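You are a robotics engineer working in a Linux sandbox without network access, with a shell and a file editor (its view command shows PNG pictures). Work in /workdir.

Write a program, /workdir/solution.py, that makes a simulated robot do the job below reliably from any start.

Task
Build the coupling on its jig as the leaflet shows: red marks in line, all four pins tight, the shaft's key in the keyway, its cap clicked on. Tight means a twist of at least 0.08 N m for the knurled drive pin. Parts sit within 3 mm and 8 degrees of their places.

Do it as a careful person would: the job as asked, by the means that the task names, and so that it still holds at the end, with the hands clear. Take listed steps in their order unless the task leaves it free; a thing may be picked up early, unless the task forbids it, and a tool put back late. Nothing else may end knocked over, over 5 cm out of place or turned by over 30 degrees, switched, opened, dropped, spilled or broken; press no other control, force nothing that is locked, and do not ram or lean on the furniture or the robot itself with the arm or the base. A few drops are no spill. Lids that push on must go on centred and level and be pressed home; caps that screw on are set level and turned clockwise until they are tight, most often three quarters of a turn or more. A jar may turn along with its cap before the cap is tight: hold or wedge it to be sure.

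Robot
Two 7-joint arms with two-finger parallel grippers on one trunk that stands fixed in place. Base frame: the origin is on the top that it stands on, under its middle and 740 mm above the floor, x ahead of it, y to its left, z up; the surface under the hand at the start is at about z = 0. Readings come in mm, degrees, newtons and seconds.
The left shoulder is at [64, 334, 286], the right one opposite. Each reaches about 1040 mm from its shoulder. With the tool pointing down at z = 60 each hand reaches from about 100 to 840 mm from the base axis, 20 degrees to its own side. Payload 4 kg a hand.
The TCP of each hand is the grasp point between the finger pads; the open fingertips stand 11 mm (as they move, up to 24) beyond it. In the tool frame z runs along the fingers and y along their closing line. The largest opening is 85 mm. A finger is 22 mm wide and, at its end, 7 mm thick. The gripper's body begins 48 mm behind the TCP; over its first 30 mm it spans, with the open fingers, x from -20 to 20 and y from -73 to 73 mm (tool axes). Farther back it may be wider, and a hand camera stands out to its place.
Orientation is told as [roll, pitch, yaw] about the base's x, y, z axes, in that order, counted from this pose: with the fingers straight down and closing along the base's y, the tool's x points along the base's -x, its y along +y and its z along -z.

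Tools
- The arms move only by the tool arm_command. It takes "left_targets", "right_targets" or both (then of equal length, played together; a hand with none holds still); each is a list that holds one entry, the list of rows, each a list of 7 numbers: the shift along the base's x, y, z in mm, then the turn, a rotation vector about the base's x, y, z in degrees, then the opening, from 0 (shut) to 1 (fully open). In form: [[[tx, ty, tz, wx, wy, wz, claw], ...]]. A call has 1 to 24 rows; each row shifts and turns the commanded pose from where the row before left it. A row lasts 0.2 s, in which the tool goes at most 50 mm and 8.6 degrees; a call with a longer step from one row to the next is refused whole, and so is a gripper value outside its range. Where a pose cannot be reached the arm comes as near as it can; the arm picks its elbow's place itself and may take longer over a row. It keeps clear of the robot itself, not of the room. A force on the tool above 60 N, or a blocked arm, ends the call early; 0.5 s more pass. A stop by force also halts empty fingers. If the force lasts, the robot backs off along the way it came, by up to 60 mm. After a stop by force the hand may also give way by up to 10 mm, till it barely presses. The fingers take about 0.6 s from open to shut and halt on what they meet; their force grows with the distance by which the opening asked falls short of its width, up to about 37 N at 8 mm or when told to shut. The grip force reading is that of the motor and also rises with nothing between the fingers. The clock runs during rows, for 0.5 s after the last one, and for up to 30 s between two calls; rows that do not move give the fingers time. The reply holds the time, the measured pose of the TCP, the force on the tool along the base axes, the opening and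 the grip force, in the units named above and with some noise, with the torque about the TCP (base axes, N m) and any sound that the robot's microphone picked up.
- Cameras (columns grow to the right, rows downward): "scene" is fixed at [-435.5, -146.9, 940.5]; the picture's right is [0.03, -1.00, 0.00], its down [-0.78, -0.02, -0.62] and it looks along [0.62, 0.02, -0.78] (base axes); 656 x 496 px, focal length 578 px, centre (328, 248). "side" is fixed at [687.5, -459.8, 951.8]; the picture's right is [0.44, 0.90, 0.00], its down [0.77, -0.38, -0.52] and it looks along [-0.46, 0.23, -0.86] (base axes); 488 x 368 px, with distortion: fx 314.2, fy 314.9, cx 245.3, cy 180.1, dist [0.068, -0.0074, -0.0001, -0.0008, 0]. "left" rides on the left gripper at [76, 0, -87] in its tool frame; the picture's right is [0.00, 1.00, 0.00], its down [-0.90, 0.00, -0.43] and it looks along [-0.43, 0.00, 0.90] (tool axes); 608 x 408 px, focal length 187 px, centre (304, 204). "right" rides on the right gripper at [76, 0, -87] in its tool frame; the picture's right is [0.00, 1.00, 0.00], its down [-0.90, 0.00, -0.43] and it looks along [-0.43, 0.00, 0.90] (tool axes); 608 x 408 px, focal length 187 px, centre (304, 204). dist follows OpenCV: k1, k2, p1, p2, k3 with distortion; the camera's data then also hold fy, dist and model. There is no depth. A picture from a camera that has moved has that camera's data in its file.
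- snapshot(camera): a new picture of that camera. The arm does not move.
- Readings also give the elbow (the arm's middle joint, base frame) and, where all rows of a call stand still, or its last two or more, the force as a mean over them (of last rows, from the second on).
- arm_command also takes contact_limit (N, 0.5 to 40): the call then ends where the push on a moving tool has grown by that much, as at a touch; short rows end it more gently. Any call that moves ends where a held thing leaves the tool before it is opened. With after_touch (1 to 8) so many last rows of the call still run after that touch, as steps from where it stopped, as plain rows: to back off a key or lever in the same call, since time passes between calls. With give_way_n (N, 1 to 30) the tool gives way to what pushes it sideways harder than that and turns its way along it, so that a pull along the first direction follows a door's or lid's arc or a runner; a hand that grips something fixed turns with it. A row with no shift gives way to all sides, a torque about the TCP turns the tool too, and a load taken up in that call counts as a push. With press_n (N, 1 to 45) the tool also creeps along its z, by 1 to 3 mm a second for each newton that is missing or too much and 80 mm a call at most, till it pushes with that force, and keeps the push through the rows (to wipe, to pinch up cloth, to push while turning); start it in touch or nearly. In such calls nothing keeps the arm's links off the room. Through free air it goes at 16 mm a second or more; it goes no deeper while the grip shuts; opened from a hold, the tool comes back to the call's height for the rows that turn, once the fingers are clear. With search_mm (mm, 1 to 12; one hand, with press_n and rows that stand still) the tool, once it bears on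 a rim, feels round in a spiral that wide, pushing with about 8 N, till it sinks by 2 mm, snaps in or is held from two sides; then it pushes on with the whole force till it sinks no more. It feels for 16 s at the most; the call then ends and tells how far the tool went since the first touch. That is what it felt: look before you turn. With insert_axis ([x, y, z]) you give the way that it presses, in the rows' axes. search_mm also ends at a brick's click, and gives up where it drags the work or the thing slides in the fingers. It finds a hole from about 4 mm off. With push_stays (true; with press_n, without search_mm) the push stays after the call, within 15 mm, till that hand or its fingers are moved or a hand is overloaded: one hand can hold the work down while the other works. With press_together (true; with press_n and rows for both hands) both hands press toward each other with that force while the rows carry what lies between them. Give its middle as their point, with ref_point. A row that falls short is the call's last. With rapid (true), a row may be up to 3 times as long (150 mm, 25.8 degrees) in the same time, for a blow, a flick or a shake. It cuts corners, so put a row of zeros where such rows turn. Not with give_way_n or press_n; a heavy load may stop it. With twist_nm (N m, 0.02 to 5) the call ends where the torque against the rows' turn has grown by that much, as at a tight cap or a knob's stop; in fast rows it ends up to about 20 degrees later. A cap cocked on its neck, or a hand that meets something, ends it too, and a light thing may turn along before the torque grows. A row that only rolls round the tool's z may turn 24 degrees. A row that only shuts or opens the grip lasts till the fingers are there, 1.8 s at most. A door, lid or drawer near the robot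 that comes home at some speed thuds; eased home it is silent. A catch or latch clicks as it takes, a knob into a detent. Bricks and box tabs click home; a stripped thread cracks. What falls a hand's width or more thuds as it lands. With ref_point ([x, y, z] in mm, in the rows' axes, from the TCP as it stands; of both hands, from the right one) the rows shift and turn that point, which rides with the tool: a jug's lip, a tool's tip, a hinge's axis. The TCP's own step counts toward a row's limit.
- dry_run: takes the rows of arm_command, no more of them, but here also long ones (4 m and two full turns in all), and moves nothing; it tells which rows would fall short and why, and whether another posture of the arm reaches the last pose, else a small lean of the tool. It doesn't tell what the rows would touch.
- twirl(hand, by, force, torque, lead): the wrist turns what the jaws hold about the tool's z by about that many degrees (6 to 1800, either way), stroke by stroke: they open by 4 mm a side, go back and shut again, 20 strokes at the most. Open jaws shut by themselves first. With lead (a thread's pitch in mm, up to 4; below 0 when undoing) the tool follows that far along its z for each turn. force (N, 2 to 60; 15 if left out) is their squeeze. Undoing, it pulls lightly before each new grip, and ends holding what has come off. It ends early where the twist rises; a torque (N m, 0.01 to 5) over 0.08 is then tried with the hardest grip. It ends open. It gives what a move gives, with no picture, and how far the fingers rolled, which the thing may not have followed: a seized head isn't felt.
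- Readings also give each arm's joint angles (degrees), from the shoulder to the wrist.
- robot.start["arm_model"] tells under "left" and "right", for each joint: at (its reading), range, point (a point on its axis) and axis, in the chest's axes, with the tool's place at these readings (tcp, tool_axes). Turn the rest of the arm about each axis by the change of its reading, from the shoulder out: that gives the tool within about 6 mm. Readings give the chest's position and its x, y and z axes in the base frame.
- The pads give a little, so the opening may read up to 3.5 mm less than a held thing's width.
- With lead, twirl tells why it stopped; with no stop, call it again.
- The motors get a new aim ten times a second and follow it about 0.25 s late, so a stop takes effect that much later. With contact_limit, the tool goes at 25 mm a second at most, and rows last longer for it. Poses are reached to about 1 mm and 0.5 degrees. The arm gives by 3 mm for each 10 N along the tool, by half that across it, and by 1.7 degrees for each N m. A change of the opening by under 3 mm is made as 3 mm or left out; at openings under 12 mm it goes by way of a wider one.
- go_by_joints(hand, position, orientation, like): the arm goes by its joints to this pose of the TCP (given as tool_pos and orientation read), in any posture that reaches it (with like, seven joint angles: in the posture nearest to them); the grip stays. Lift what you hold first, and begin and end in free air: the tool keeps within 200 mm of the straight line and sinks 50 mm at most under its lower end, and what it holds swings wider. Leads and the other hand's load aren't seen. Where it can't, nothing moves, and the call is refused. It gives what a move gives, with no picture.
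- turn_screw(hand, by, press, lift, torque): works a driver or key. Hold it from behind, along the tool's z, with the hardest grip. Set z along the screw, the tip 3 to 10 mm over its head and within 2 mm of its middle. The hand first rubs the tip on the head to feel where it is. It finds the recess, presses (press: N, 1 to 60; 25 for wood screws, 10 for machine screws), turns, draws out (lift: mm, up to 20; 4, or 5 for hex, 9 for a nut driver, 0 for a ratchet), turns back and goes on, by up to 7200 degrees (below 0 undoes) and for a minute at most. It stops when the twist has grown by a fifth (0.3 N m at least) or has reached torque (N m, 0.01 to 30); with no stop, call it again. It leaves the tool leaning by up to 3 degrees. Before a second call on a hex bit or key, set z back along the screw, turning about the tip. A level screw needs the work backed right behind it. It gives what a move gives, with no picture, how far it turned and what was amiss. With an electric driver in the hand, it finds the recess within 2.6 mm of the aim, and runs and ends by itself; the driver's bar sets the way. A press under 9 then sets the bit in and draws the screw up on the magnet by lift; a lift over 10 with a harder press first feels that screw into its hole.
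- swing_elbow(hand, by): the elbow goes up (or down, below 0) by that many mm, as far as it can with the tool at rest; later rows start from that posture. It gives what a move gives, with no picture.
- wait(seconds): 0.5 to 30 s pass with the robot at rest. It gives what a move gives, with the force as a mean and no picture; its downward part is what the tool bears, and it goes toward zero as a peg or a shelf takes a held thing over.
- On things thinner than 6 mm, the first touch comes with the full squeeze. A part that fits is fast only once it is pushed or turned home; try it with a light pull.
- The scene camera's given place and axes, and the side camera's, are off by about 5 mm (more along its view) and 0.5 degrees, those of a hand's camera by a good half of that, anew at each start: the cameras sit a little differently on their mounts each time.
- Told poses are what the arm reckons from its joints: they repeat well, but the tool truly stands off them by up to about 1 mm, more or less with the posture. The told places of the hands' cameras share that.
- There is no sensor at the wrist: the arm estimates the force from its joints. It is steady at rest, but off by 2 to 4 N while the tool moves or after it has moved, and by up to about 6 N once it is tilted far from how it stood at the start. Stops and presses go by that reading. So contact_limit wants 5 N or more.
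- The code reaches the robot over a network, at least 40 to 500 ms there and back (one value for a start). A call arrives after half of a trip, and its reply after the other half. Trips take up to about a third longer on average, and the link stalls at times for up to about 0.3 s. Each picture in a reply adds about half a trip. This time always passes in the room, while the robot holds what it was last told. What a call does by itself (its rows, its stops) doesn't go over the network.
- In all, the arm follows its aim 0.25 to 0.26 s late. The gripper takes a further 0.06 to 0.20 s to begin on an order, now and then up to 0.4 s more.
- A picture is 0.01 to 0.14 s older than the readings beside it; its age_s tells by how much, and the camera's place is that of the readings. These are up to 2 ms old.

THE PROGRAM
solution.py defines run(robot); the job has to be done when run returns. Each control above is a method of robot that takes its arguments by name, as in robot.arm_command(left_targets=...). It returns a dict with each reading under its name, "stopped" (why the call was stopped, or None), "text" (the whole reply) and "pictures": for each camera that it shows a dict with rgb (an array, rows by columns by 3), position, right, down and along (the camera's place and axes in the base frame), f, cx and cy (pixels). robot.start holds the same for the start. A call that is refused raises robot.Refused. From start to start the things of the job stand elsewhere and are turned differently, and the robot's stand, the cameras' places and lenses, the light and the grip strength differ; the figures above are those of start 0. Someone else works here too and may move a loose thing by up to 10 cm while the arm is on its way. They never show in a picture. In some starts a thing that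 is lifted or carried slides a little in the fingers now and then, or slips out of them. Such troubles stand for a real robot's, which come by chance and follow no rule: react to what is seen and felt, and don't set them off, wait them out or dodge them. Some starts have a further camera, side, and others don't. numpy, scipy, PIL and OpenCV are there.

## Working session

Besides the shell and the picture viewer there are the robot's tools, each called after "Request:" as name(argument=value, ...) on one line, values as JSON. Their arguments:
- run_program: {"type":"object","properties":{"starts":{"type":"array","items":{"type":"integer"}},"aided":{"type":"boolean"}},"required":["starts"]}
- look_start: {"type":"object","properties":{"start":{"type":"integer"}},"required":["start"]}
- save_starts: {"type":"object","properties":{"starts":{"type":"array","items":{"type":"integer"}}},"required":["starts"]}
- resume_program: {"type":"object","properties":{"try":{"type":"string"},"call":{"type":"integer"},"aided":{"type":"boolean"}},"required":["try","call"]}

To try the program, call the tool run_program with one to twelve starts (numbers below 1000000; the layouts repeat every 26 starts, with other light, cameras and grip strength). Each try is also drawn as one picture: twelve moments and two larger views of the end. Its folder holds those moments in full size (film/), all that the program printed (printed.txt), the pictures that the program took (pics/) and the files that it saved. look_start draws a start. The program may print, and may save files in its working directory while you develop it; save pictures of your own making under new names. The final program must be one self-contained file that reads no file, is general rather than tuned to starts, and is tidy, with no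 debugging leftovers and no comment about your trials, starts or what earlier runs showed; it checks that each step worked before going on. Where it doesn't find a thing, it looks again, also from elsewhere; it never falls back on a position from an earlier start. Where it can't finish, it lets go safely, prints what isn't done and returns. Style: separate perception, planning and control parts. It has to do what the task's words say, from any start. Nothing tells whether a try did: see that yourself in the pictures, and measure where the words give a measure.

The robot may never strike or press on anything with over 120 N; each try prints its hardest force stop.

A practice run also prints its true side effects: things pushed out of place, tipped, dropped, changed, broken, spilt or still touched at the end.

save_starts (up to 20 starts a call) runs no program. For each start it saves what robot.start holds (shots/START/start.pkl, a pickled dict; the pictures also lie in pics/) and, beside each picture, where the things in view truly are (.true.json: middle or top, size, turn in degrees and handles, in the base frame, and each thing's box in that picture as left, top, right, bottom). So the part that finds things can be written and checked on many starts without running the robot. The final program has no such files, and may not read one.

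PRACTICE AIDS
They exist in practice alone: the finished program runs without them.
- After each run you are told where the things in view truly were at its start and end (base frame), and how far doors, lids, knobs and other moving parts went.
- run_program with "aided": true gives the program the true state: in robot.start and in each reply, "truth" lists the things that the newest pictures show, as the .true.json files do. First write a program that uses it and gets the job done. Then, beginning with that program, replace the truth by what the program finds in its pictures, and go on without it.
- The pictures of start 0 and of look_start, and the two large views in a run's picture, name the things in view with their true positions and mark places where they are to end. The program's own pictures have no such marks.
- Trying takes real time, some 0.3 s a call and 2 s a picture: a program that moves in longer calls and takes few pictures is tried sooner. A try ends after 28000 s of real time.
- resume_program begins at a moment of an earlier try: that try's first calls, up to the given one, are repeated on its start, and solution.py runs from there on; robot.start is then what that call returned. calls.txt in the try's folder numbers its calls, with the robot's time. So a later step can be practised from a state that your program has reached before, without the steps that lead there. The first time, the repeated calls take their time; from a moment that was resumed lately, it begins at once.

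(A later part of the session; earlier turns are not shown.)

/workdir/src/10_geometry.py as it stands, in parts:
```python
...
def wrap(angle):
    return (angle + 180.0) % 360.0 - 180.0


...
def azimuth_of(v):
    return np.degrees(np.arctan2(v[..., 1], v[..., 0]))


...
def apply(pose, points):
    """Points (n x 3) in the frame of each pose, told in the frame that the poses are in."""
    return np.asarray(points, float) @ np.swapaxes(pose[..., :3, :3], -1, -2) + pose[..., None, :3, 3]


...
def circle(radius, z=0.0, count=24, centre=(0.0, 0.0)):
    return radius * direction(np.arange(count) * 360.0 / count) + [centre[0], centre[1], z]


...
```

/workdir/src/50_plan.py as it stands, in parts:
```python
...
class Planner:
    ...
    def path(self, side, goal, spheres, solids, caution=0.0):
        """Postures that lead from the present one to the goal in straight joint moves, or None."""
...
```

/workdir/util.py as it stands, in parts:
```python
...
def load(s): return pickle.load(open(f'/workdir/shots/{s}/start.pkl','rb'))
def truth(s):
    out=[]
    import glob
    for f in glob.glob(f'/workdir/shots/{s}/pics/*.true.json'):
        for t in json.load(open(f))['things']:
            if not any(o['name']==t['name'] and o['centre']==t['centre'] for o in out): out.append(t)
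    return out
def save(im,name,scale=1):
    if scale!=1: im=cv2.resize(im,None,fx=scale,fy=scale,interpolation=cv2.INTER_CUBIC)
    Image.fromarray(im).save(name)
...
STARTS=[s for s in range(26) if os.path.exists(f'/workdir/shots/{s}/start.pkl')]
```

```bash
cd /workdir; cat src/50_plan.py src/60_control.py; cat util.py tmp/mini.py tmp/ba.py
```

```text
def part_solids(part, margin=2.0):
    if part.lying:
        return [Rod(part.point(z0 + min(r, (z1 - z0) / 2) / 2), part.point(z1 - min(r, (z1 - z0) / 2) / 2), r, margin)
                for r, z0, z1 in part.kind.profile]
    return [Post(part.middle, r, max(part.point(z0)[2], part.point(z1)[2]), margin) for r, z0, z1 in part.kind.profile]


def part_spheres(kind, in_hand):
    """Spheres in the tool frame that cover a held part."""
    spheres = []
    for radius, z0, z1 in kind.profile:
        if radius > z1 - z0:
            spheres += [(*p, 9.0) for r in (radius - 7, radius / 2) for p in circle(r, (z0 + z1) / 2, int(r / 2.5) + 3)]
        else:
            spheres += [(0, 0, z, radius + 1) for z in np.linspace(z0 + radius / 2, z1 - radius / 2, 4)]
    spheres = np.array(spheres, float)
    return np.column_stack([apply(in_hand, spheres[:, :3]), spheres[:, 3]])


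@dataclass
class Reach:
    """One way for an arm to do something: the tool poses in turn, and the posture at the first."""
    side: str
    poses: np.ndarray
    joints: np.ndarray
    cost: float
    index: int


class Planner:
    """Finds postures and paths that keep clear of the room, the parts and the robot itself."""

    POSTURES = grid([0, -20, 20, -42, 42, -65, 65], [0, 1], [0, 1])
    ROOMY = 20.0  # a gap beyond this is as good as any

    def __init__(self, start, station):
        self.station = station
        self.models = {side: ArmModel(start, side) for side in SIDES}
        self.joints = {side: np.array(start[f"{side}_joint angles"], float) for side in SIDES}
        self.rest = {}
        self.random = np.random.default_rng(0)

    # ---- obstacles

    def furniture(self):
        station = self.station
        _, depth, height = LEAFLET
        slope = unit([height, 0, depth])
        return [Block(station.leaflet, [(*slope, slope[0] * depth / 2), (-1, 0, 0, depth / 2), (0, 0, 1, height),
                                        (0, 1, 0, LEAFLET[0] / 2), (0, -1, 0, LEAFLET[0] / 2)], 12.0),
                Block(station.jig, [(1, 0, 0, -station.wall)], 40.0),
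                Block(station.jig, [(1, 0, 0, STOCK_DEPTH - station.wall), (0, 0, 1, STOCK_HEIGHT)], 10.0)]

    def bench_solids(self, without=()):
        jig = self.station.jig
        solids = [Post(jig[:3, 3], FLANGE_RADIUS, JIG_TOP, 1.0)]
        solids += [Block.box(jig @ upright((x, y, 0)), *size, 1.5) for x, y, *size in (JIG_PLATE, *RACKS)]
        return solids + [s for part in self.station.parts if part not in without for s in part_solids(part)]

    def arm_solids(self, side, joints):
        model = self.models[side]
        frames = model.frames(joints)
        rods = [Rod(a, b, r, SELF_MARGIN) for (a, b), r in zip(model.links(frames), model.link_radii)]
        wrist, palm, left, right = apply(frames[-1] @ model.tool, [(0, 0, -300), (25, 0, -130), (0, 45, -20), (0, -45, -20)])
        return rods + [Rod(wrist, palm, 55, SELF_MARGIN), Rod(palm, left, 60, SELF_MARGIN), Rod(palm, right, 60, SELF_MARGIN),
                       Rod(palm, palm, 90, SELF_MARGIN)]

    def large_solids(self, side, other_at_rest=True):
        other = other_side(side)
        joints = self.rest[other] if other_at_rest and other in self.rest else self.joints[other]
        return self.furniture() + MAST + self.arm_solids(other, joints)

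    def robot_spheres(self, openings):
        """Spheres that cover the whole robot as it stands, to tell what it hides in a picture."""
        pole = MAST[2]
        spheres = [(*p, 24) for p in np.linspace(pole.a, pole.b, 30)] + [(0, 0, 12, 52), (0, 0, 60, 45)]
        spheres += [(*p, 16) for p in grid(np.linspace(-92, 68, 9), [-19, 0, 19], [103])]
        for side, model in self.models.items():
            frames, hand = model.frames(self.joints[side]), hand_spheres(openings[side])
            spheres += [(*p, r) for ends, r in zip(model.links(frames), model.link_radii) for p in np.linspace(*ends, 8)]
            spheres += list(np.column_stack([apply(frames[-1] @ model.tool, hand[:, :3]), hand[:, 3]]))
        return np.array(spheres)

    # ---- gaps

    def hand_gap(self, poses, spheres, solids):
        centres = apply(poses, spheres[:, :3])
        return least_gap(solids, centres, spheres[:, 3])

    def limb_gap(self, side, joints, spheres, large):
        """The gap of the arm's links to large things, and of its hand to its own links."""
        model = self.models[side]
        frames = model.frames(joints)
        ends = model.links(frames)
        shares = np.linspace(0, 1, 4)[:, None]
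        centres = ends[..., 2:, None, 0, :] * (1 - shares) + ends[..., 2:, None, 1, :] * shares
        centres = centres.reshape(joints.shape[:-1] + (-1, 3))
        radii = np.repeat(model.link_radii[2:], len(shares))
        gap = np.minimum(least_gap(large, centres, radii), (centres[..., 2] - radii).min(-1) - 80.0)
        hand = apply(frames[-1] @ model.tool, spheres[:, :3])
        for k in range(4):
            own = segment_gap(hand, ends[..., k, None, 0, :], ends[..., k, None, 1, :]) - spheres[:, 3]
            gap = np.minimum(gap, own.min(-1) - model.link_radii[k] - SELF_MARGIN)
        return gap

    # ---- postures

    def reach(self, side, poses, spheres, solids, costs=0.0, limit=40):
        """Ways to pass the tool poses of each row (n x k x 4 x 4) in one posture, the best first.

        spheres holds the hand's spheres for each of the k poses."""
        model, large = self.models[side], self.large_solids(side)
        wrists = poses[..., :3, 3] - model.hand * poses[..., :3, 2]
        span = np.linalg.norm(wrists - model.shoulder, axis=-1)
        rows = np.flatnonzero(((span > 245) & (span < model.upper + model.fore - 4)).all(-1))
        costs = np.broadcast_to(costs, len(poses))
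        gap = np.full(len(rows), self.ROOMY)
        for k in reversed(range(poses.shape[1])):
            gap = np.minimum(gap, self.hand_gap(poses[rows, k], spheres[k], solids + large))
            rows, gap = rows[gap >= 0], gap[gap >= 0]
        costs = costs[rows] + 1.5 * (1 - gap / self.ROOMY) ** 4
        order = np.argsort(costs, kind="stable")
        found = []
        for first in range(0, len(order), 60):
            batch = order[first:first + 60]
            joints, cost = self._postures(side, poses[rows[batch]], spheres[-1], large)
            found += [Reach(side, poses[rows[b]], q, c + costs[b], rows[b])
                      for b, q, c in zip(batch, joints, cost) if np.isfinite(c)]
            if len(found) >= limit:
                break
        return sorted(found, key=lambda way: way.cost)

    def _postures(self, side, poses, spheres, large):
        model, count = self.models[side], len(self.POSTURES)
        options = np.tile(self.POSTURES, (len(poses), 1))
        row = np.repeat(np.arange(len(poses)), count)
        first, ok = model.inverse(poses[row, 0], *options.T)
        cost = (options[:, 0] / 45) ** 2 + 0.5 * options[:, 1] + 0.3 * options[:, 2]
        cost += np.abs(first - self.joints[side]).max(-1) / 250
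        alive = np.flatnonzero(ok)
        joints = first[alive]
        for k in range(poses.shape[1]):
            if k:
                joints, ok = model.follow(joints, poses[row[alive], k])
                alive, joints = alive[ok], joints[ok]
            room = np.minimum(model.joint_room(joints) + 4.0 * (joints[:, 3] > 130), np.abs(joints[:, 5]) - 6.0)
            room = np.minimum(room, np.minimum(joints[:, 3] - 6.0, model.joint_room(joints) * 3))
            alive, joints, room = alive[room > 6], joints[room > 6], room[room > 6]
            gap = self.limb_gap(side, joints, spheres, large)
            cost[alive] += (np.maximum(0, 1 - room / 25) ** 2 * 2 + np.maximum(0, 1 - gap / 40) ** 2 * 2) / poses.shape[1]
            alive, joints = alive[gap >= 0], joints[gap >= 0]
        total = np.full(len(row), np.inf)
        total[alive] = cost[alive]
        best = total.reshape(-1, count).argmin(-1) + count * np.arange(len(poses))
        return first[best], total[best]

    def choose_rest(self):
        """For each arm a folded posture that points away from the work."""
        for side, model in self.models.items():
            options = grid(np.arange(-170, 171, 10), [-15, 0, 15], [100, 125])
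            zero = np.zeros(len(options))
            bend = np.minimum(180 - options[:, 1] - options[:, 2], 100)
            joints = np.column_stack([options[:, 0], options[:, 1], zero, options[:, 2], zero, bend, zero]) * model.signs
            spheres, large = hand_spheres(FULL_OPENING), self.furniture() + MAST
            tool = model.forward(joints)
            gap = np.minimum(self.limb_gap(side, joints, spheres, large), self.hand_gap(tool, spheres, large))
            away = np.linalg.norm(tool[:, :2, 3] - self.station.jig[:2, 3], axis=1)
            away += 0.5 * np.linalg.norm(tool[:, :2, 3] - self.models[other_side(side)].base[:2], axis=1)
            self.rest[side] = joints[np.argmax(away + 4 * options[:, 1] + 20 * np.minimum(gap, 25))]

    # ---- paths

    def path(self, side, goal, spheres, solids, caution=0.0):
        """Postures that lead from the present one to the goal in straight joint moves, or None."""
        model, start = self.models[side], self.joints[side]
        large = self.large_solids(side, other_at_rest=False)
        everything = solids + large + [FLOOR]

        def gaps(joints):
            tool = model.forward(joints)
            gap = np.minimum(self.hand_gap(tool, spheres, everything), self.limb_gap(side, joints, spheres, large))
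            return np.where(tool[..., 2, 2] < -0.05, gap, -1.0), tool[..., :3, 3]

        end_gaps, end_places = gaps(np.array([start, goal]))

        def clear(a, b):
            a, b = np.broadcast_arrays(a, b)
            ok = np.ones(len(a), bool)
            steps = int(np.abs((b - a) * [1, 1, 1, 1, 0.6, 0.6, 0.3]).max(initial=0) / 1.5) + 2
            for shares in (np.linspace(0, 1, 7), np.linspace(0, 1, 21), np.linspace(0, 1, steps)):
                gap, place = gaps(a[ok, None] + shares[:, None] * (b - a)[ok, None])
                away = np.linalg.norm(place[..., None, :] - end_places, axis=-1)
                wanted = np.minimum(self.ROOMY + caution, (np.minimum(end_gaps, 10.0) - 3.0 + 0.12 * away).min(-1))
                ok[ok] = (gap >= wanted).all(-1)
            return ok

        if clear(start[None], goal)[0]:
            return self._in_short_legs(model, [start, goal])
        for spread in (12.0, 25.0, 45.0):
            shares = self.random.choice([0.0, 0.25, 0.5, 0.75, 1.0], (120, 1))
            vias = start + shares * (goal - start) + self.random.normal(0, spread, (120, 7)) * [1, 0.7, 0.7, 0.7, 0.5, 0.7, 0.5]
            vias = np.vstack([vias, self._raised(model, start), self._raised(model, goal)])
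            vias = vias[(model.joint_room(vias) > 6) & (np.abs(vias[:, 5]) > 12) & (vias[:, 3] > 15)]
            outward, inward = vias[clear(start[None], vias)], vias[clear(vias, goal[None])]
            pairs = np.array([(a, b) for a in outward for b in inward]).reshape(-1, 2, 7)
            legs = np.concatenate([np.broadcast_to(start, (len(pairs), 1, 7)), pairs, np.broadcast_to(goal, (len(pairs), 1, 7))], 1)
            places = model.forward(legs)[..., :3, 3]
            length = (np.abs(np.diff(legs, axis=1)).max(-1) + 0.2 * np.linalg.norm(np.diff(places, axis=1), axis=-1)).sum(-1)
            order = np.argsort(length)[:600]
            for first in range(0, len(order), 40):
                batch = order[first:first + 40]
                ok = clear(pairs[batch, 0], pairs[batch, 1])
                if ok.any():
                    return self._in_short_legs(model, legs[batch[ok][0]])
        return None

    @staticmethod
    def _raised(model, joints):
        pose, raised = model.forward(joints), []
        for height in range(50, 301, 50):
            joints, ok = model.follow(joints, shifted(pose, height * UP))
            raised += [joints] if ok else []
        return np.reshape(raised, (-1, 7))

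    @classmethod
    def _in_short_legs(cls, model, postures):
        """Splits legs until each keeps near its chord, as go_by_joints demands."""
        legs = []
        for a, b in zip(postures, postures[1:]):
            places = model.forward(np.linspace(a, b, 13))[:, :3, 3]
            sink = places[[0, -1], 2].min() - places[:, 2].min()
            if sink > 25 or segment_gap(places, places[0], places[-1]).max() > 110:
                legs += cls._in_short_legs(model, [a, (a + b) / 2, b])
            elif np.abs(b - a).max() > 0.2:
                legs.append(b)
        return legs


# ======================================================================================
# Control
# ======================================================================================

class Trouble(Exception):
    """A step did not go as planned; the job looks again and retries it."""


class Arms:
    """Moves the arms, keeps their last readings and takes pictures."""

    def __init__(self, robot, planner):
        self.robot, self.planner = robot, planner
        self.reading = robot.start
        self.opening = {side: FULL_OPENING for side in SIDES}
        self.load = {side: np.zeros((0, 4)) for side in SIDES}
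        self.camera_fix = {side: np.eye(4) for side in SIDES}

    def call(self, control, **arguments):
        self.reading = getattr(self.robot, control)(**arguments)
        for side in SIDES:
            self.planner.joints[side] = np.array(self.reading[f"{side}_joint angles"], float)
        return self.reading

    def pose(self, side):
        axes = Rotation.from_euler("xyz", self.reading[f"{side}_orientation"], degrees=True).as_matrix()
        return make_pose(self.reading[f"{side}_tool_pos"], axes @ TOOL_DOWN)

    def width(self, side):
        return self.reading[f"{side}_grip_width"]

    def force(self, side):
        return np.array(self.reading[f"{side}_wrist_force"], float)

    def view_of(self, camera, picture):
        view = View(camera, picture, self.planner.robot_spheres({side: self.width(side) for side in SIDES}))
        self.correct(view)
        if self.planner.station.leaflet is not None:
            view.hide_hull(self.planner.station.leaflet_corners(6.0))
        return view

    def correct(self, view):
        view.pose = view.told @ self.camera_fix.get(view.name, np.eye(4))

    def look(self, camera):
        return self.view_of(camera, self.robot.snapshot(camera=camera)["pictures"][camera])

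    def rows(self, side, steps, **options):
        claw = self.opening[side] / FULL_OPENING
        rows = [[*map(float, step), claw] for step in steps]
        for first in range(0, len(rows), 24):
            self.call("arm_command", **{f"{side}_targets": [rows[first:first + 24]]}, **options)
            if self.reading["stopped"]:
                break
        return self.reading["stopped"]

    def move(self, side, target, speed=100.0, **options):
        """A straight move that starts and ends gently; tells why it was stopped, if it was."""
        pose = self.pose(side)
        step = np.concatenate([target[:3, 3] - pose[:3, 3], turn_between(pose, target)])
        count = int(max(np.linalg.norm(step[:3]) / (0.2 * speed), np.linalg.norm(step[3:]) / 5.0)) + 2
        shares = np.linspace(0, 1, count + 1)
        shares = np.diff(shares - 0.5 * np.sin(2 * np.pi * shares) / (2 * np.pi))
        return self.rows(side, [*(shares[:, None] * step), np.zeros(6)], **options)

    def set_opening(self, side, opening):
        self.opening[side] = float(np.clip(opening, 0.0, FULL_OPENING))
        return self.rows(side, np.zeros((2, 6)))

    def spheres(self, side):
        return np.vstack([hand_spheres(self.width(side)), self.load[side]])

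    def travel(self, side, goal, without=()):
        """Takes the arm through free air to a posture, the other arm having made room."""
        other = other_side(side)
        if np.abs(self.planner.joints[other] - self.planner.rest[other]).max() > 20.0:
            self.travel_alone(other, self.planner.rest[other])
        self.travel_alone(side, goal, without)

    def travel_alone(self, side, goal, without=()):
        model = self.planner.models[side]
        for caution in (0.0, 10.0, 18.0):
            path = self.planner.path(side, goal, self.spheres(side), self.planner.bench_solids(without), caution)
            if path is None:
                break
            try:
                for joints in path:
                    pose = model.forward(joints)
                    angles = Rotation.from_matrix(pose[:3, :3] @ TOOL_DOWN).as_euler("xyz", degrees=True)
                    self.call("go_by_joints", hand=side, position=pose[:3, 3].tolist(), orientation=angles.tolist(),
                              like=joints.tolist())
                    if self.reading["stopped"]:
                        raise Trouble(f"the {side} arm was stopped on its way: {self.reading['stopped']}")
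                return
            except self.robot.Refused:
                continue
        raise Trouble(f"no clear way for the {side} arm")

import pickle, numpy as np, cv2, json
from PIL import Image
def load(s): return pickle.load(open(f'/workdir/shots/{s}/start.pkl','rb'))
def truth(s):
    out=[]
    import glob
    for f in glob.glob(f'/workdir/shots/{s}/pics/*.true.json'):
        for t in json.load(open(f))['things']:
            if not any(o['name']==t['name'] and o['centre']==t['centre'] for o in out): out.append(t)
    return out
def save(im,name,scale=1):
    if scale!=1: im=cv2.resize(im,None,fx=scale,fy=scale,interpolation=cv2.INTER_CUBIC)
    Image.fromarray(im).save(name)
from scipy.spatial.transform import Rotation as Rot
R0=np.diag([-1.,1,-1])
def ori(o): return Rot.from_euler('xyz',o,degrees=True).as_matrix()@R0
def proj(p,X):
    X=np.asarray(X,float)-p['position']; z=X@p['along']; x=X@p['right']/z; y=X@p['down']/z
    if 'dist' in p:
        k=p['dist'];r2=x*x+y*y;s=1+k[0]*r2+k[1]*r2*r2; x=x*s;y=y*s
    return np.stack([p['f']*x+p['cx'],p.get('fy',p['f'])*y+p['cy']],-1)
def ortho(p,O,U,V,ur,vr,res=0.25,grid=20):
    u=np.arange(ur[0],ur[1],res);v=np.arange(vr[0],vr[1],res)
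    X=np.asarray(O,float)+u[None,:,None]*np.asarray(U,float)+v[:,None,None]*np.asarray(V,float)
    uv=(proj(p,X)-0.5).astype(np.float32)
    im=cv2.remap(p['rgb'],uv[...,0],uv[...,1],cv2.INTER_CUBIC)
    if grid:
        g=im.copy()
        for a in range(int(np.ceil(ur[0]/grid))*grid,ur[1],grid):
            x=int((a-ur[0])/res);cv2.line(g,(x,0),(x,len(v)),(0,255,0),1);cv2.putText(im,str(a),(x+1,10),0,.35,(255,0,0),1)
        for a in range(int(np.ceil(vr[0]/grid))*grid,vr[1],grid):
            y=int((a-vr[0])/res);cv2.line(g,(0,y),(len(u),y),(0,255,0),1);cv2.putText(im,str(a),(0,y-1),0,.35,(255,0,0),1)
        im=cv2.addWeighted(im,.7,g,.3,0)
    return im
def gamma(im,g=.55): return (255*(im/255.)**g).astype(np.uint8)
import os
STARTS=[s for s in range(26) if os.path.exists(f'/workdir/shots/{s}/start.pkl')]

import pickle
def eul(T): return Rotation.from_matrix(T[:3,:3]@TOOL_DOWN).as_euler('xyz',degrees=True).tolist()
class Mini:
    def __init__(s,robot):
        s.robot=robot;s.r=robot.start;s.out=[];s.m={k:ArmModel(robot.start,k) for k in SIDES};s.claw={k:1. for k in SIDES}
    def pose(s,side): return make_pose(s.r[side+'_tool_pos'],Rotation.from_euler('xyz',s.r[side+'_orientation'],degrees=True).as_matrix()@TOOL_DOWN)
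    def show(s,side,tag=''):
        r=s.r;extra=[l for l in r['text'].split('\n') if not l.startswith(('left','right','time_s','chest'))]
        print(tag,r['time_s'],r['stopped'],*[r[side+'_'+k] for k in('tool_pos','orientation','wrist_force','ft_torque','grip_width','grasp_force')],extra)
    def move(s,side,T,w=None,speed=30,tag='move',**kw):
        if w is not None:s.claw[side]=w/85
        P=s.pose(side);d=T[:3,3]-P[:3,3];t=turn_between(P,T)
        n=int(max(np.linalg.norm(d)/speed,np.linalg.norm(t)/6,0))+2
        k=np.linspace(0,1,n+1);k=np.diff(k-np.sin(2*np.pi*k)/2/np.pi*.4)
        rows=[[*(d*a),*(t*a),s.claw[side]] for a in k]
        while rows:
            s.r=s.robot.arm_command(**{side+'_targets':[rows[:24]]},**kw);rows=rows[24:]
        s.show(side,tag+' err %s'%np.round(s.pose(side)[:3,3]-T[:3,3],1))
    def grip(s,side,w):
        s.claw[side]=w/85;s.r=s.robot.arm_command(**{side+'_targets':[[[0,0,0,0,0,0,w/85]]*3]});s.show(side,'grip')
    def still(s,side,n,**kw):
        s.r=s.robot.arm_command(**{side+'_targets':[[[0,0,0,0,0,0,s.claw[side]]]*n]},**kw);s.show(side,'still')
    def go(s,side,T,swivel=0):
        g=grid([swivel],[0,1],[0,1]);J,ok=s.m[side].inverse(np.repeat(T[None],len(g),0),*g.T)
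        q=np.array(s.r[side+'_joint angles']);c=np.abs(J-q).sum(1)+1e4*(~ok|(s.m[side].joint_room(J)<3));j=J[c.argmin()]
        try:
            t=s.r['time_s'];s.r=s.robot.go_by_joints(hand=side,position=T[:3,3].tolist(),orientation=eul(T),like=j.tolist());s.show(side,'go')
            print('   like',j.round(1),'got',s.r[side+'_joint angles'],'maxd %.0f dt %.1f'%(np.abs(j-q).max(),s.r['time_s']-t))
        except s.robot.Refused as e: print('refused',e,j.round(1),c.min())
    def snap(s,c):
        r=s.robot.snapshot(camera=c);s.out.append((c,r['pictures'][c],{k:v for k,v in s.r.items() if k not in('pictures','text')},r.get('truth')));pickle.dump(s.out,open('out.pkl','wb'));return r
import sys; sys.path.insert(0,'/workdir')
from util import *
exec(open('src/10_geometry.py').read())
np.set_printoptions(precision=2,suppress=True)
o=pickle.load(open('runs/005_start0/out.pkl','rb'))
P=[o[k][1] for k in range(8)]
def cam(p,c):
    T=make_pose(p['position'],np.array([p['right'],p['down'],p['along']]).T)
    return T@make_pose(c[:3],Rotation.from_rotvec(c[3:6],degrees=True).as_matrix())
def pr(p,T,X):
    Y=(X-T[:3,3])@T[:3,:3];return Y[...,:2]/Y[...,2:]*p['f']+[p['cx']-.5,p['cy']-.5]
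def pts(x,dz=0):
    X,Y,yaw,H,Rr,Rb,rp,rc=x[6:14]
    A=[circle(Rr,H,120)]+[circle(rp,H,30,direction(45+90*k)*Rb) for k in range(4)]+[circle(rc,H,30)]
    t=np.vstack([np.cross(UP,circle(1,0,len(a))) for a in A]);T=upright((X,Y,0),yaw)
    return apply(T,np.vstack(A)),t@T[:3,:3].T
x=np.array([0,0,0,0,0,0,272,-188,-132,58,60,42,12,10.5])
for rng in (10,8,6,4,3,2,2,1.5,1.5):
    obs=[]
    for p in P:
        T=cam(p,x);X,t=pts(x);u=pr(p,T,X);d=unit(pr(p,T,X+t*.1)-u);n=d[:,::-1]*[1,-1]
        s=np.arange(-rng-1,rng+1.01,.25);g=(u[:,None]+s[None,:,None]*n[:,None]).astype(np.float32)
        im=cv2.GaussianBlur(p['rgb'].astype(np.float32),(0,0),.6)
        pf=cv2.remap(im,g[...,0],g[...,1],cv2.INTER_CUBIC);gr=np.linalg.norm(pf[:,4:]-pf[:,:-4],axis=-1);k=gr.argmax(1)
        obs.append((u+n*s[2:-2][k][:,None],n,np.clip(gr.max(1)/30,0,1)))
    def res(x):
        X,_=pts(x);return np.concatenate([((pr(p,cam(p,x),X)-m)*n).sum(1)*w for p,(m,n,w) in zip(P,obs)]+[x[:3]/3,x[3:6]/.3])
    r=least_squares(res,x,loss='cauchy',f_scale=max(rng/6,.3));x=r.x;print(x,np.median(np.abs(r.fun)))
np.save('tmp/cal0.npy',x)
ims=[]
def fix(p):
    T=cam(p,x);return dict(p,position=T[:3,3],right=T[:3,0],down=T[:3,1],along=T[:3,2])
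Jp=upright((x[6],x[7],0),x[8])
for k in (0,2): ims.append(ortho(fix(P[k]),[x[6],x[7],x[9]],Jp[:3,0],-Jp[:3,1],(-70,70),(-70,70),.22,10))
ims.append(ortho(fix(o[10][1]),[-4,194,12],[1,0,0],[0,-1,0],(-70,70),(-70,70),.22,10))
ims.append(ortho(fix(o[10][1]),[-4,194,30],[1,0,0],[0,-1,0],(-70,70),(-70,70),.22,10))
ims.append(ortho(fix(o[2][1]),[438,-160,8.5],[1,0,0],[0,-1,0],(-35,35),(-35,35),.11,5))
ims.append(ortho(fix(o[5][1]),[x[6],x[7],10],Jp[:3,0],-Jp[:3,1],(-140,140),(-140,140),.44,20))
save(np.vstack([np.hstack(ims[:3]),np.hstack(ims[3:])]),'tmp/a.png')
o3=pickle.load(open('runs/003_start0/out.pkl','rb'))
a=fix(o3[3]['pictures']['left']);b=fix(o[8][1]);c=fix(o3[4]['pictures']['left'])
ims=[ortho(dict(a,rgb=gamma(a['rgb'])),[x[6],x[7],z],Jp[:3,0],-Jp[:3,1],(-20,130),(-320,-70),.4,10) for z in (0,22,26)]
ims+=[ortho(dict(b,rgb=gamma(b['rgb'])),[x[6],x[7],z],Jp[:3,0],-Jp[:3,1],(-20,130),(70,320),.4,10) for z in (0,14)]
top=np.hstack(ims)
P0=np.array([190,-140,15.]);u=direction(111.);u=u*np.cos(np.radians(12))-UP*np.sin(np.radians(12));v=unit(np.cross(UP,u))
i2=[ortho(dict(p,rgb=gamma(p['rgb'])),P0,u,v,(-37,38),(-20,20),.08,5) for p in (fix(o[7][1]),c)]
i3=[ortho(dict(p,rgb=gamma(p['rgb'])),[180,-47,0],-UP,unit(np.cross(UP,p['position']-[180,-47,0])),(-75,0),(-20,20),.08,5) for p in (fix(o[9][1]),c)]
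W=top.shape[1]
f=lambda im: cv2.resize(im,(W,im.shape[0]))
save(np.vstack([top,f(np.hstack(i2)),f(np.hstack(i3))]),'tmp/a.png')
```

View /workdir/start0/pics/000_scene.png

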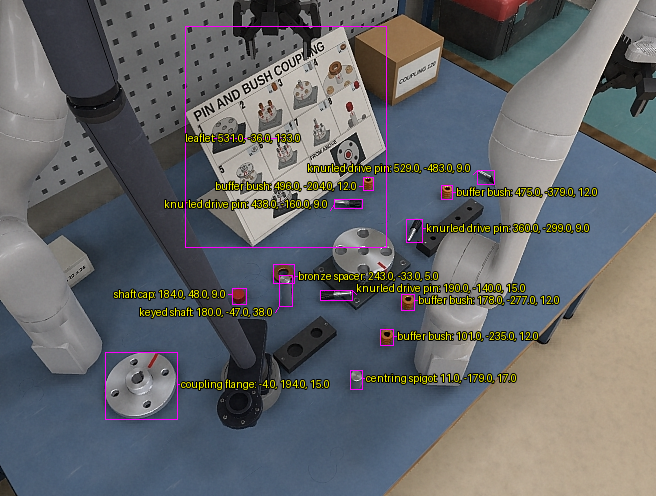

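View /workdir/start0/pics/000_left.png

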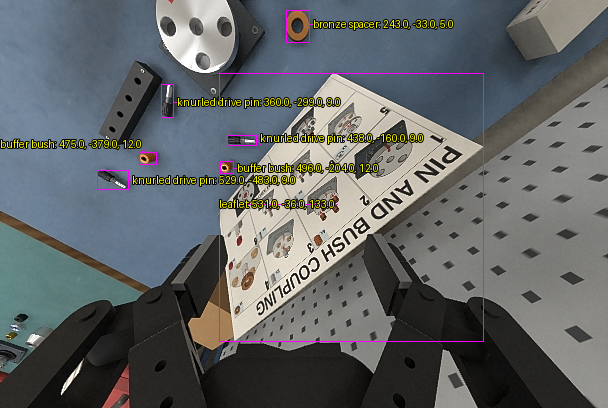

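```bash
cd /workdir; cat tmp/t2.py; python3 -c "
from util import *
for t in truth(0): print(t)
"; ls runs runs/005_start0 runs/005_start0/pics; cat solution.py | tail -40
```

```text
import sys; sys.path.insert(0,'/workdir')
from util import *
import time
exec(''.join(open(f'src/{f}').read() for f in ('10_geometry.py','20_things.py','30_vision.py','40_arm.py')))
np.set_printoptions(precision=1,suppress=True)
def spheres(d):
    out=[]
    for side in SIDES:
        m=ArmModel(d,side);q=np.array(d[side+'_joint angles']);fr=m.frames(q)
        for (a,b),r in zip(m.links(fr),m.link_radii):
            out+=[[*(a+(b-a)*t),r] for t in np.linspace(0,1,7)]
        H=hand_spheres(85);out+=np.c_[apply(m.forward(q),H[:,:3]),H[:,3]].tolist()
    out+=[[*(MAST[2].a+(MAST[2].b-MAST[2].a)*t),24] for t in np.linspace(0,1,25)]
    return np.array(out)
res={}
for s in STARTS:
    d=load(s);t=time.time();V=[View(c,p,spheres(d)) for c,p in d['pictures'].items()]
    out=[]
    for W in (V,[v for v in V if v.name!='side']):
        sc,J=find_jig(W);sl,Lf=find_leaflet(W,J);w=find_back_wall(W,J)
        L=[t for t in truth(s) if t['name']=='leaflet'][0]
        out+=['| %.2f'%sc,J[:2,3],'%.0f'%azimuth_of(J[:3,0]),'L %.2f'%sl,Lf[:2,3]-L['centre'][:2],'%.0f'%wrap(azimuth_of(Lf[:3,0])+90-L['yaw']),'wall',w]
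        res.setdefault(s,(J,Lf))
    B=[(t['name'][-4:],apply(np.linalg.inv(J),[t['centre']])[0][:2].round()) for t in truth(s) if t['name'] in('buffer box','coupling carton','leaflet')]
    print(s,*out,*B,'%.1f'%(time.time()-t))
pickle.dump(res,open('tmp/jigs.pkl','wb'))
{'name': 'buffer bush', 'centre': [101.0, -235.0, 12.0], 'size': [22.0, 22.0, 24.0], 'yaw': 129.0, 'tilt': 0, 'foot_top_z': [0.0, 24.0], 'box': [225, 160, 232, 169]}
{'name': 'buffer bush', 'centre': [178.0, -277.0, 12.0], 'size': [22.0, 22.0, 24.0], 'yaw': 96.0, 'tilt': 0, 'foot_top_z': [0.0, 24.0], 'box': [224, 182, 230, 190]}
{'name': 'buffer bush', 'centre': [496.0, -204.0, 12.0], 'size': [22.0, 22.0, 24.0], 'yaw': 83.0, 'tilt': 0, 'foot_top_z': [0.0, 24.0], 'box': [288, 254, 297, 264]}
{'name': 'buffer bush', 'centre': [475.0, -379.0, 12.0], 'size': [22.0, 22.0, 24.0], 'yaw': -118.0, 'tilt': 0, 'foot_top_z': [0.0, 24.0], 'box': [233, 274, 241, 284]}
{'name': 'centring spigot', 'centre': [11.0, -179.0, 17.0], 'size': [20.0, 20.0, 34.0], 'yaw': 35.0, 'tilt': 0, 'foot_top_z': [0.0, 34.0], 'box': [229, 136, 235, 146]}
{'name': 'bronze spacer', 'centre': [243.0, -33.0, 5.0], 'size': [42.0, 42.0, 10.0], 'yaw': -54.0, 'tilt': 0, 'foot_top_z': [0.0, 10.0], 'box': [292, 169, 304, 180]}
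{'name': 'coupling flange', 'centre': [-4.0, 194.0, 15.0], 'size': [120.0, 120.0, 30.0], 'yaw': 73.0, 'tilt': 0, 'foot_top_z': [0.0, 30.0], 'box': [299, 95, 330, 119]}
{'name': 'keyed shaft', 'centre': [180.0, -47.0, 38.0], 'size': [20.0, 23.0, 76.0], 'yaw': 50.0, 'tilt': 0, 'foot_top_z': [0.0, 76.0], 'box': [282, 149, 290, 166]}
{'name': 'shaft cap', 'centre': [184.0, 48.0, 9.0], 'size': [25.0, 25.0, 18.0], 'yaw': 22.0, 'tilt': 0, 'foot_top_z': [0.0, 18.0], 'box': [304, 150, 312, 158]}
{'name': 'knurled drive pin', 'centre': [438.0, -160.0, 9.0], 'size': [17.0, 17.0, 60.0], 'yaw': 92.0, 'tilt': 90, 'foot_top_z': [0.0, 17.0], 'box': [286, 232, 304, 243]}
{'name': 'knurled drive pin', 'centre': [190.0, -140.0, 15.0], 'size': [17.0, 17.0, 60.0], 'yaw': 111.0, 'tilt': 102, 'foot_top_z': [-1.0, 30.0], 'box': [261, 169, 272, 175]}
{'name': 'knurled drive pin', 'centre': [529.0, -483.0, 9.0], 'size': [17.0, 17.0, 60.0], 'yaw': 51.0, 'tilt': 90, 'foot_top_z': [0.0, 17.0], 'box': [201, 308, 223, 319]}
{'name': 'knurled drive pin', 'centre': [360.0, -299.0, 9.0], 'size': [17.0, 17.0, 60.0], 'yaw': 156.0, 'tilt': 90, 'foot_top_z': [0.0, 17.0], 'box': [242, 225, 248, 244]}
{'name': 'leaflet', 'centre': [531.0, -36.0, 133.0], 'size': [420.0, 193.0, 265.0], 'yaw': -43.0, 'tilt': 0, 'foot_top_z': [0.0, 265.0], 'box': [301, 155, 404, 330]}
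runs:
003_start0
004_start0
005_start0

runs/005_start0:
calls.txt
film
film.png
out.pkl
pics
printed.txt
solution.py

runs/005_start0/pics:
000_left.json
000_left.png
000_right.json
000_right.png
000_scene.json
000_scene.png
000_side.json
000_side.png
003_left.json
003_left.png
006_left.json
006_left.png
009_left.json
009_left.png
012_left.json
012_left.png
014_left.json
014_left.png
017_left.json
017_left.png
020_left.json
020_left.png
022_left.json
022_left.png
027_left.json
027_left.png
030_left.json
030_left.png
036_left.json
036_left.png
    def show(s,side,tag=''):
        r=s.r;extra=[l for l in r['text'].split('\n') if not l.startswith(('left','right','time_s','chest'))]
        print(tag,r['time_s'],r['stopped'],*[r[side+'_'+k] for k in('tool_pos','orientation','wrist_force','ft_torque','grip_width','grasp_force')],extra)
    def move(s,side,T,w=None,speed=30,tag='move',**kw):
        if w is not None:s.claw[side]=w/85
        P=s.pose(side);d=T[:3,3]-P[:3,3];t=turn_between(P,T)
        n=int(max(np.linalg.norm(d)/speed,np.linalg.norm(t)/6,0))+2
        k=np.linspace(0,1,n+1);k=np.diff(k-np.sin(2*np.pi*k)/2/np.pi*.4)
        rows=[[*(d*a),*(t*a),s.claw[side]] for a in k]
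        while rows:
            s.r=s.robot.arm_command(**{side+'_targets':[rows[:24]]},**kw);rows=rows[24:]
        s.show(side,tag+' err %s'%np.round(s.pose(side)[:3,3]-T[:3,3],1))
    def grip(s,side,w):
        s.claw[side]=w/85;s.r=s.robot.arm_command(**{side+'_targets':[[[0,0,0,0,0,0,w/85]]*3]});s.show(side,'grip')
    def still(s,side,n,**kw):
        s.r=s.robot.arm_command(**{side+'_targets':[[[0,0,0,0,0,0,s.claw[side]]]*n]},**kw);s.show(side,'still')
    def go(s,side,T,swivel=0):
        g=grid([swivel],[0,1],[0,1]);J,ok=s.m[side].inverse(np.repeat(T[None],len(g),0),*g.T)
        q=np.array(s.r[side+'_joint angles']);c=np.abs(J-q).sum(1)+1e4*(~ok|(s.m[side].joint_room(J)<3));j=J[c.argmin()]
        try:
            t=s.r['time_s'];s.r=s.robot.go_by_joints(hand=side,position=T[:3,3].tolist(),orientation=eul(T),like=j.tolist());s.show(side,'go')
            print('   like',j.round(1),'got',s.r[side+'_joint angles'],'maxd %.0f dt %.1f'%(np.abs(j-q).max(),s.r['time_s']-t))
        except s.robot.Refused as e: print('refused',e,j.round(1),c.min())
    def snap(s,c):
        r=s.robot.snapshot(camera=c);s.out.append((c,r['pictures'][c],{k:v for k,v in s.r.items() if k not in('pictures','text')},r.get('truth')));pickle.dump(s.out,open('out.pkl','wb'));return r
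def run(robot):
    M=Mini(robot);J=np.array([272,-188,0.]);L='left'
    M.go(L,tool_pose([300,-150,330],180))
    for h in (150,240,330,60):
        M.go(L,tool_pose(J-direction(h)*35+UP*130,h));M.snap(L)
    M.go(L,tool_pose(J-direction(60)*35+UP*230,60));M.snap(L)
    M.go(L,tool_pose(J-direction(240)*35+UP*230,240));M.snap(L)
    M.go(L,tool_pose(J+direction(135)*90+UP*170,135,-45));M.snap(L)
    M.go(L,tool_pose(J+direction(135)*110+UP*110,135,-45));M.snap(L)
    M.go(L,tool_pose([250,-60,200],135,0))
    M.go(L,tool_pose([180,-47,110],50,0));M.snap(L)
    M.go(L,tool_pose([180,-47,110],140,0));M.snap(L)
    M.go(L,tool_pose([250,-60,200],135,0))
    M.go(L,tool_pose([200,150,260],0,-10))
    M.go(L,tool_pose([20,140,100],120,20),-20);M.snap(L)
```

```bash
cd /workdir; cat > tmp/dist.py <<'E'
import sys; sys.path.insert(0,'/workdir')
from util import *
exec(open('src/10_geometry.py').read())
J=pickle.load(open('tmp/jigs.pkl','rb'))
im=np.full((900,1500,3),255,np.uint8)
col={'buffer bush':(255,140,0),'centring spigot':(120,120,120),'bronze spacer':(150,90,0),'coupling flange':(0,160,255),'keyed shaft':(0,200,0),'shaft cap':(255,0,0),'knurled drive pin':(0,0,0),'leaflet':(200,0,200)}
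P=lambda p:(int(750+p[1]),int(500+p[0]))
for s in STARTS:
    if s==14: continue
    Ji=np.linalg.inv(J[s][0])
    for t in truth(s):
        p=apply(Ji,[t['centre']])[0]
        cv2.circle(im,P(p),5,col.get(t['name'],(0,0,255)),-1)
    for b in ((60,330,0),(60,-330,0)): cv2.circle(im,P(apply(Ji,[b])[0]),45,(180,180,255),1)
    cv2.circle(im,P(Ji[:3,3]),50,(255,180,180),1)
cv2.circle(im,P((0,0)),60,(0,0,0),1)
for a in range(-700,701,100): cv2.line(im,(750+a,0),(750+a,900),(220,220,220),1); cv2.putText(im,str(a),(750+a,12),0,.4,(0,0,0))
for a in range(-500,401,100): cv2.line(im,(0,500+a),(1500,500+a),(220,220,220),1); cv2.putText(im,str(a),(0,500+a),0,.4,(0,0,0))
save(im,'tmp/a.png')
for s in STARTS: print(s,J[s][0][:2,3].round(),round(azimuth_of(J[s][0][:3,0])),'side' in load(s)['pictures'],load(s)['left_tool_pos'],load(s)['right_tool_pos'])
E
python3 tmp/dist.py
```

```text
0 [ 260. -198.] -135 True [458.6, -30.2, 366.5] [408.3, -614.3, 297.3]
1 [192.  84.] -180 True [458.6, 465.4, 354.6] [374.8, -24.8, 326.7]
2 [204. 126.] -180 True [519.6, 374.6, 308.8] [376.2, -19.6, 289.2]
3 [ 340. -262.] -136 True [458.4, -37.5, 371.6] [437.6, -611.2, 312.3]
4 [ 252. -224.] -180 True [542.7, -32.0, 280.8] [432.4, -552.3, 324.4]
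5 [ 328. -260.] -136 True [458.3, -39.9, 371.4] [447.6, -480.5, 361.7]
6 [254. 278.] -180 True [432.4, 454.2, 303.4] [370.5, 67.9, 370.8]
7 [ 256. -216.] 179 True [452.1, -84.6, 289.5] [382.3, -497.3, 361.5]
8 [ 246. -224.] -180 True [459.6, -8.6, 370.9] [373.0, -481.2, 363.6]
9 [ 338. -264.] -135 True [456.7, -52.2, 370.0] [422.0, -514.3, 314.9]
10 [ 266. -188.] -135 True [542.2, -35.1, 286.2] [413.4, -628.4, 272.8]
11 [202. 234.] -178 True [406.5, 628.7, 334.9] [370.9, 62.1, 261.6]
12 [ 334. -262.] -135 True [460.3, -9.1, 371.6] [428.9, -441.8, 278.4]
13 [ 334. -260.] -135 True [459.3, -23.6, 371.6] [407.5, -551.9, 329.8]
14 [184. 184.] 169 True [455.4, 598.8, 275.0] [376.0, 8.8, 364.7]
15 [ 198. -170.] 179 True [457.3, -50.2, 370.9] [356.2, -494.0, 363.8]
16 [ 334. -268.] -135 True [459.2, -24.8, 371.1] [407.2, -632.6, 288.7]
17 [196. 130.] 178 True [467.2, 278.2, 345.5] [428.6, -167.2, 301.7]
18 [ 334. -266.] -135 True [450.6, -89.2, 306.3] [457.9, -554.8, 337.9]
20 [248.  80.] -179 True [408.1, 211.7, 287.6] [428.7, -167.3, 276.7]
21 [ 258. -258.] -136 True [455.5, -58.7, 371.1] [396.9, -568.1, 356.4]
22 [146. 178.] 179 True [449.5, 597.2, 273.4] [369.4, 73.2, 364.5]
23 [ 334. -264.] -136 True [459.4, -15.6, 371.2] [401.1, -481.9, 308.4]
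24 [252. 182.] -180 True [396.8, 456.2, 336.0] [375.2, 29.0, 320.8]
25 [ 336. -264.] -136 True [459.9, -9.4, 371.0] [434.6, -462.8, 275.6]
```

View /workdir/tmp/a.png

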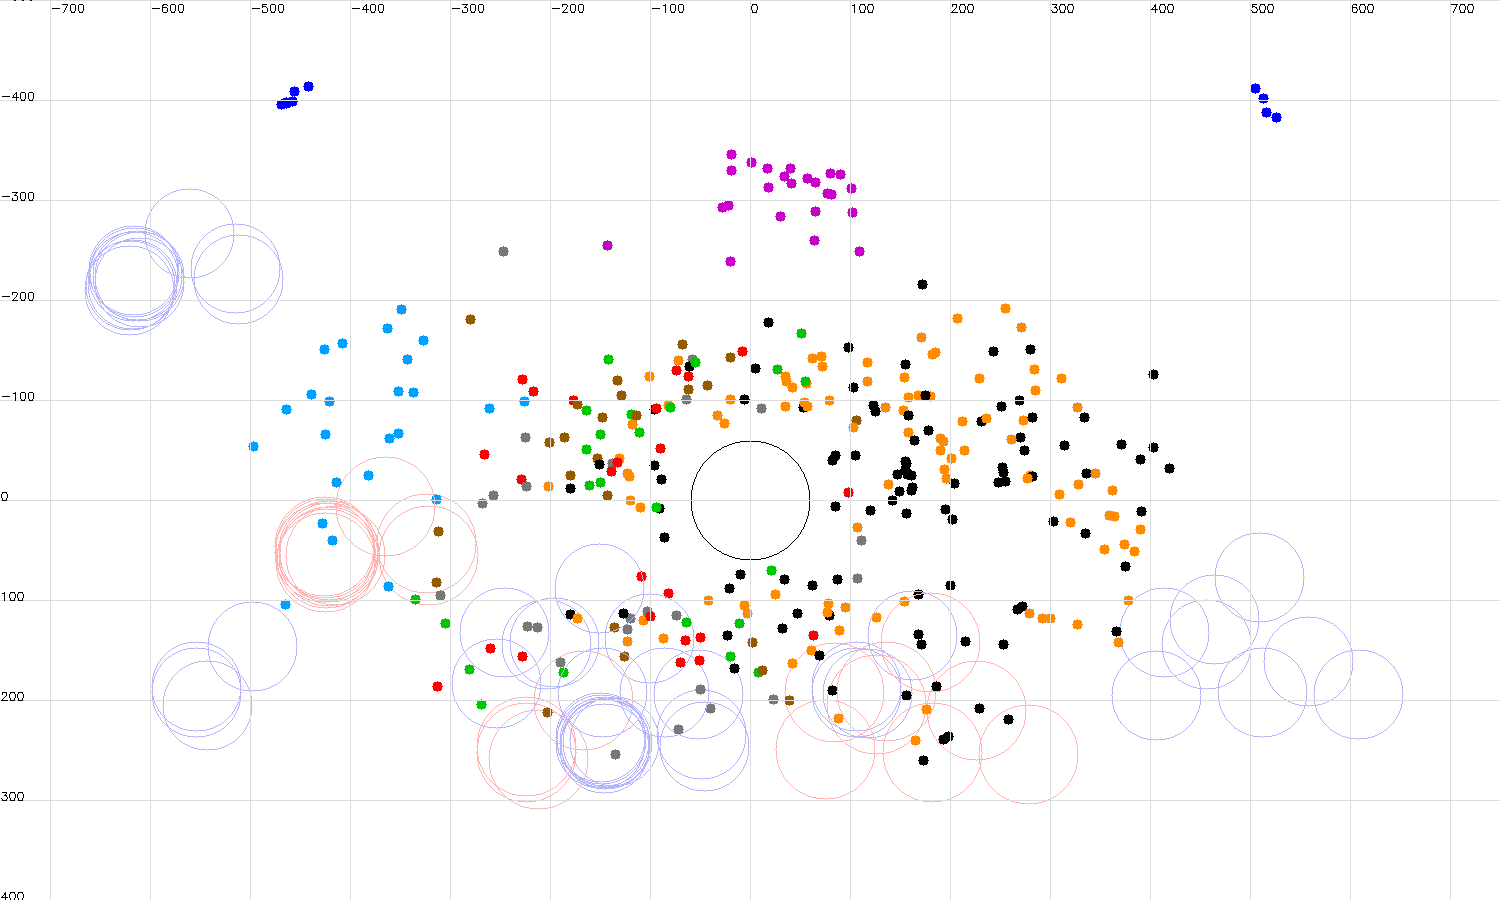

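```bash
cd /workdir; cat > tmp/dist2.py <<'E'
import sys; sys.path.insert(0,'/workdir')
from util import *
exec(open('src/10_geometry.py').read())
J=pickle.load(open('tmp/jigs.pkl','rb'))
for s in STARTS:
    Ji=np.linalg.inv(J[s][0])
    T=truth(s)
    print(s,len([t for t in T if t['name'] not in('leaflet','buffer box','coupling carton')]),end=': ')
    for t in T:
        p=apply(Ji,[t['centre']])[0]
        if (t['name'].endswith('pin') and (t['tilt']!=90 or t['centre'][2]!=9)) or (not t['name'].endswith('pin') and (t['tilt']!=0 or abs(t['foot_top_z'][0])>0.6)):
            print(t['name'],p.round(),'yaw',round(wrap(t['yaw']-azimuth_of(J[s][0][:3,0]))),t['tilt'],t['foot_top_z'],end='; ')
    print()
E
python3 tmp/dist2.py
```

```text
0 13: knurled drive pin [  8. -91.  15.] yaw -114 102 [-1.0, 30.0]; 
1 13: 
2 13: 
3 13: 
4 13: 
5 13: 
6 13: 
7 13: 
8 13: 
9 13: knurled drive pin [-40.  82.  15.] yaw 70 103 [-2.0, 31.0]; 
10 13: 
11 13: 
12 13: 
13 13: 
14 13: 
15 13: 
16 13: 
17 13: knurled drive pin [74. -9. 13.] yaw 6 100 [-2.0, 28.0]; 
18 13: 
20 13: 
21 13: 
22 13: knurled drive pin [-34. -96.  14.] yaw -93 101 [-1.0, 29.0]; 
23 13: knurled drive pin [ 6. 86. 14.] yaw 108 102 [-2.0, 31.0]; 
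24 13: knurled drive pin [ 37. -86.  14.] yaw -56 102 [0.0, 29.0]; knurled drive pin [-21. -89.  14.] yaw -100 101 [-2.0, 30.0]; 
25 13: 
```

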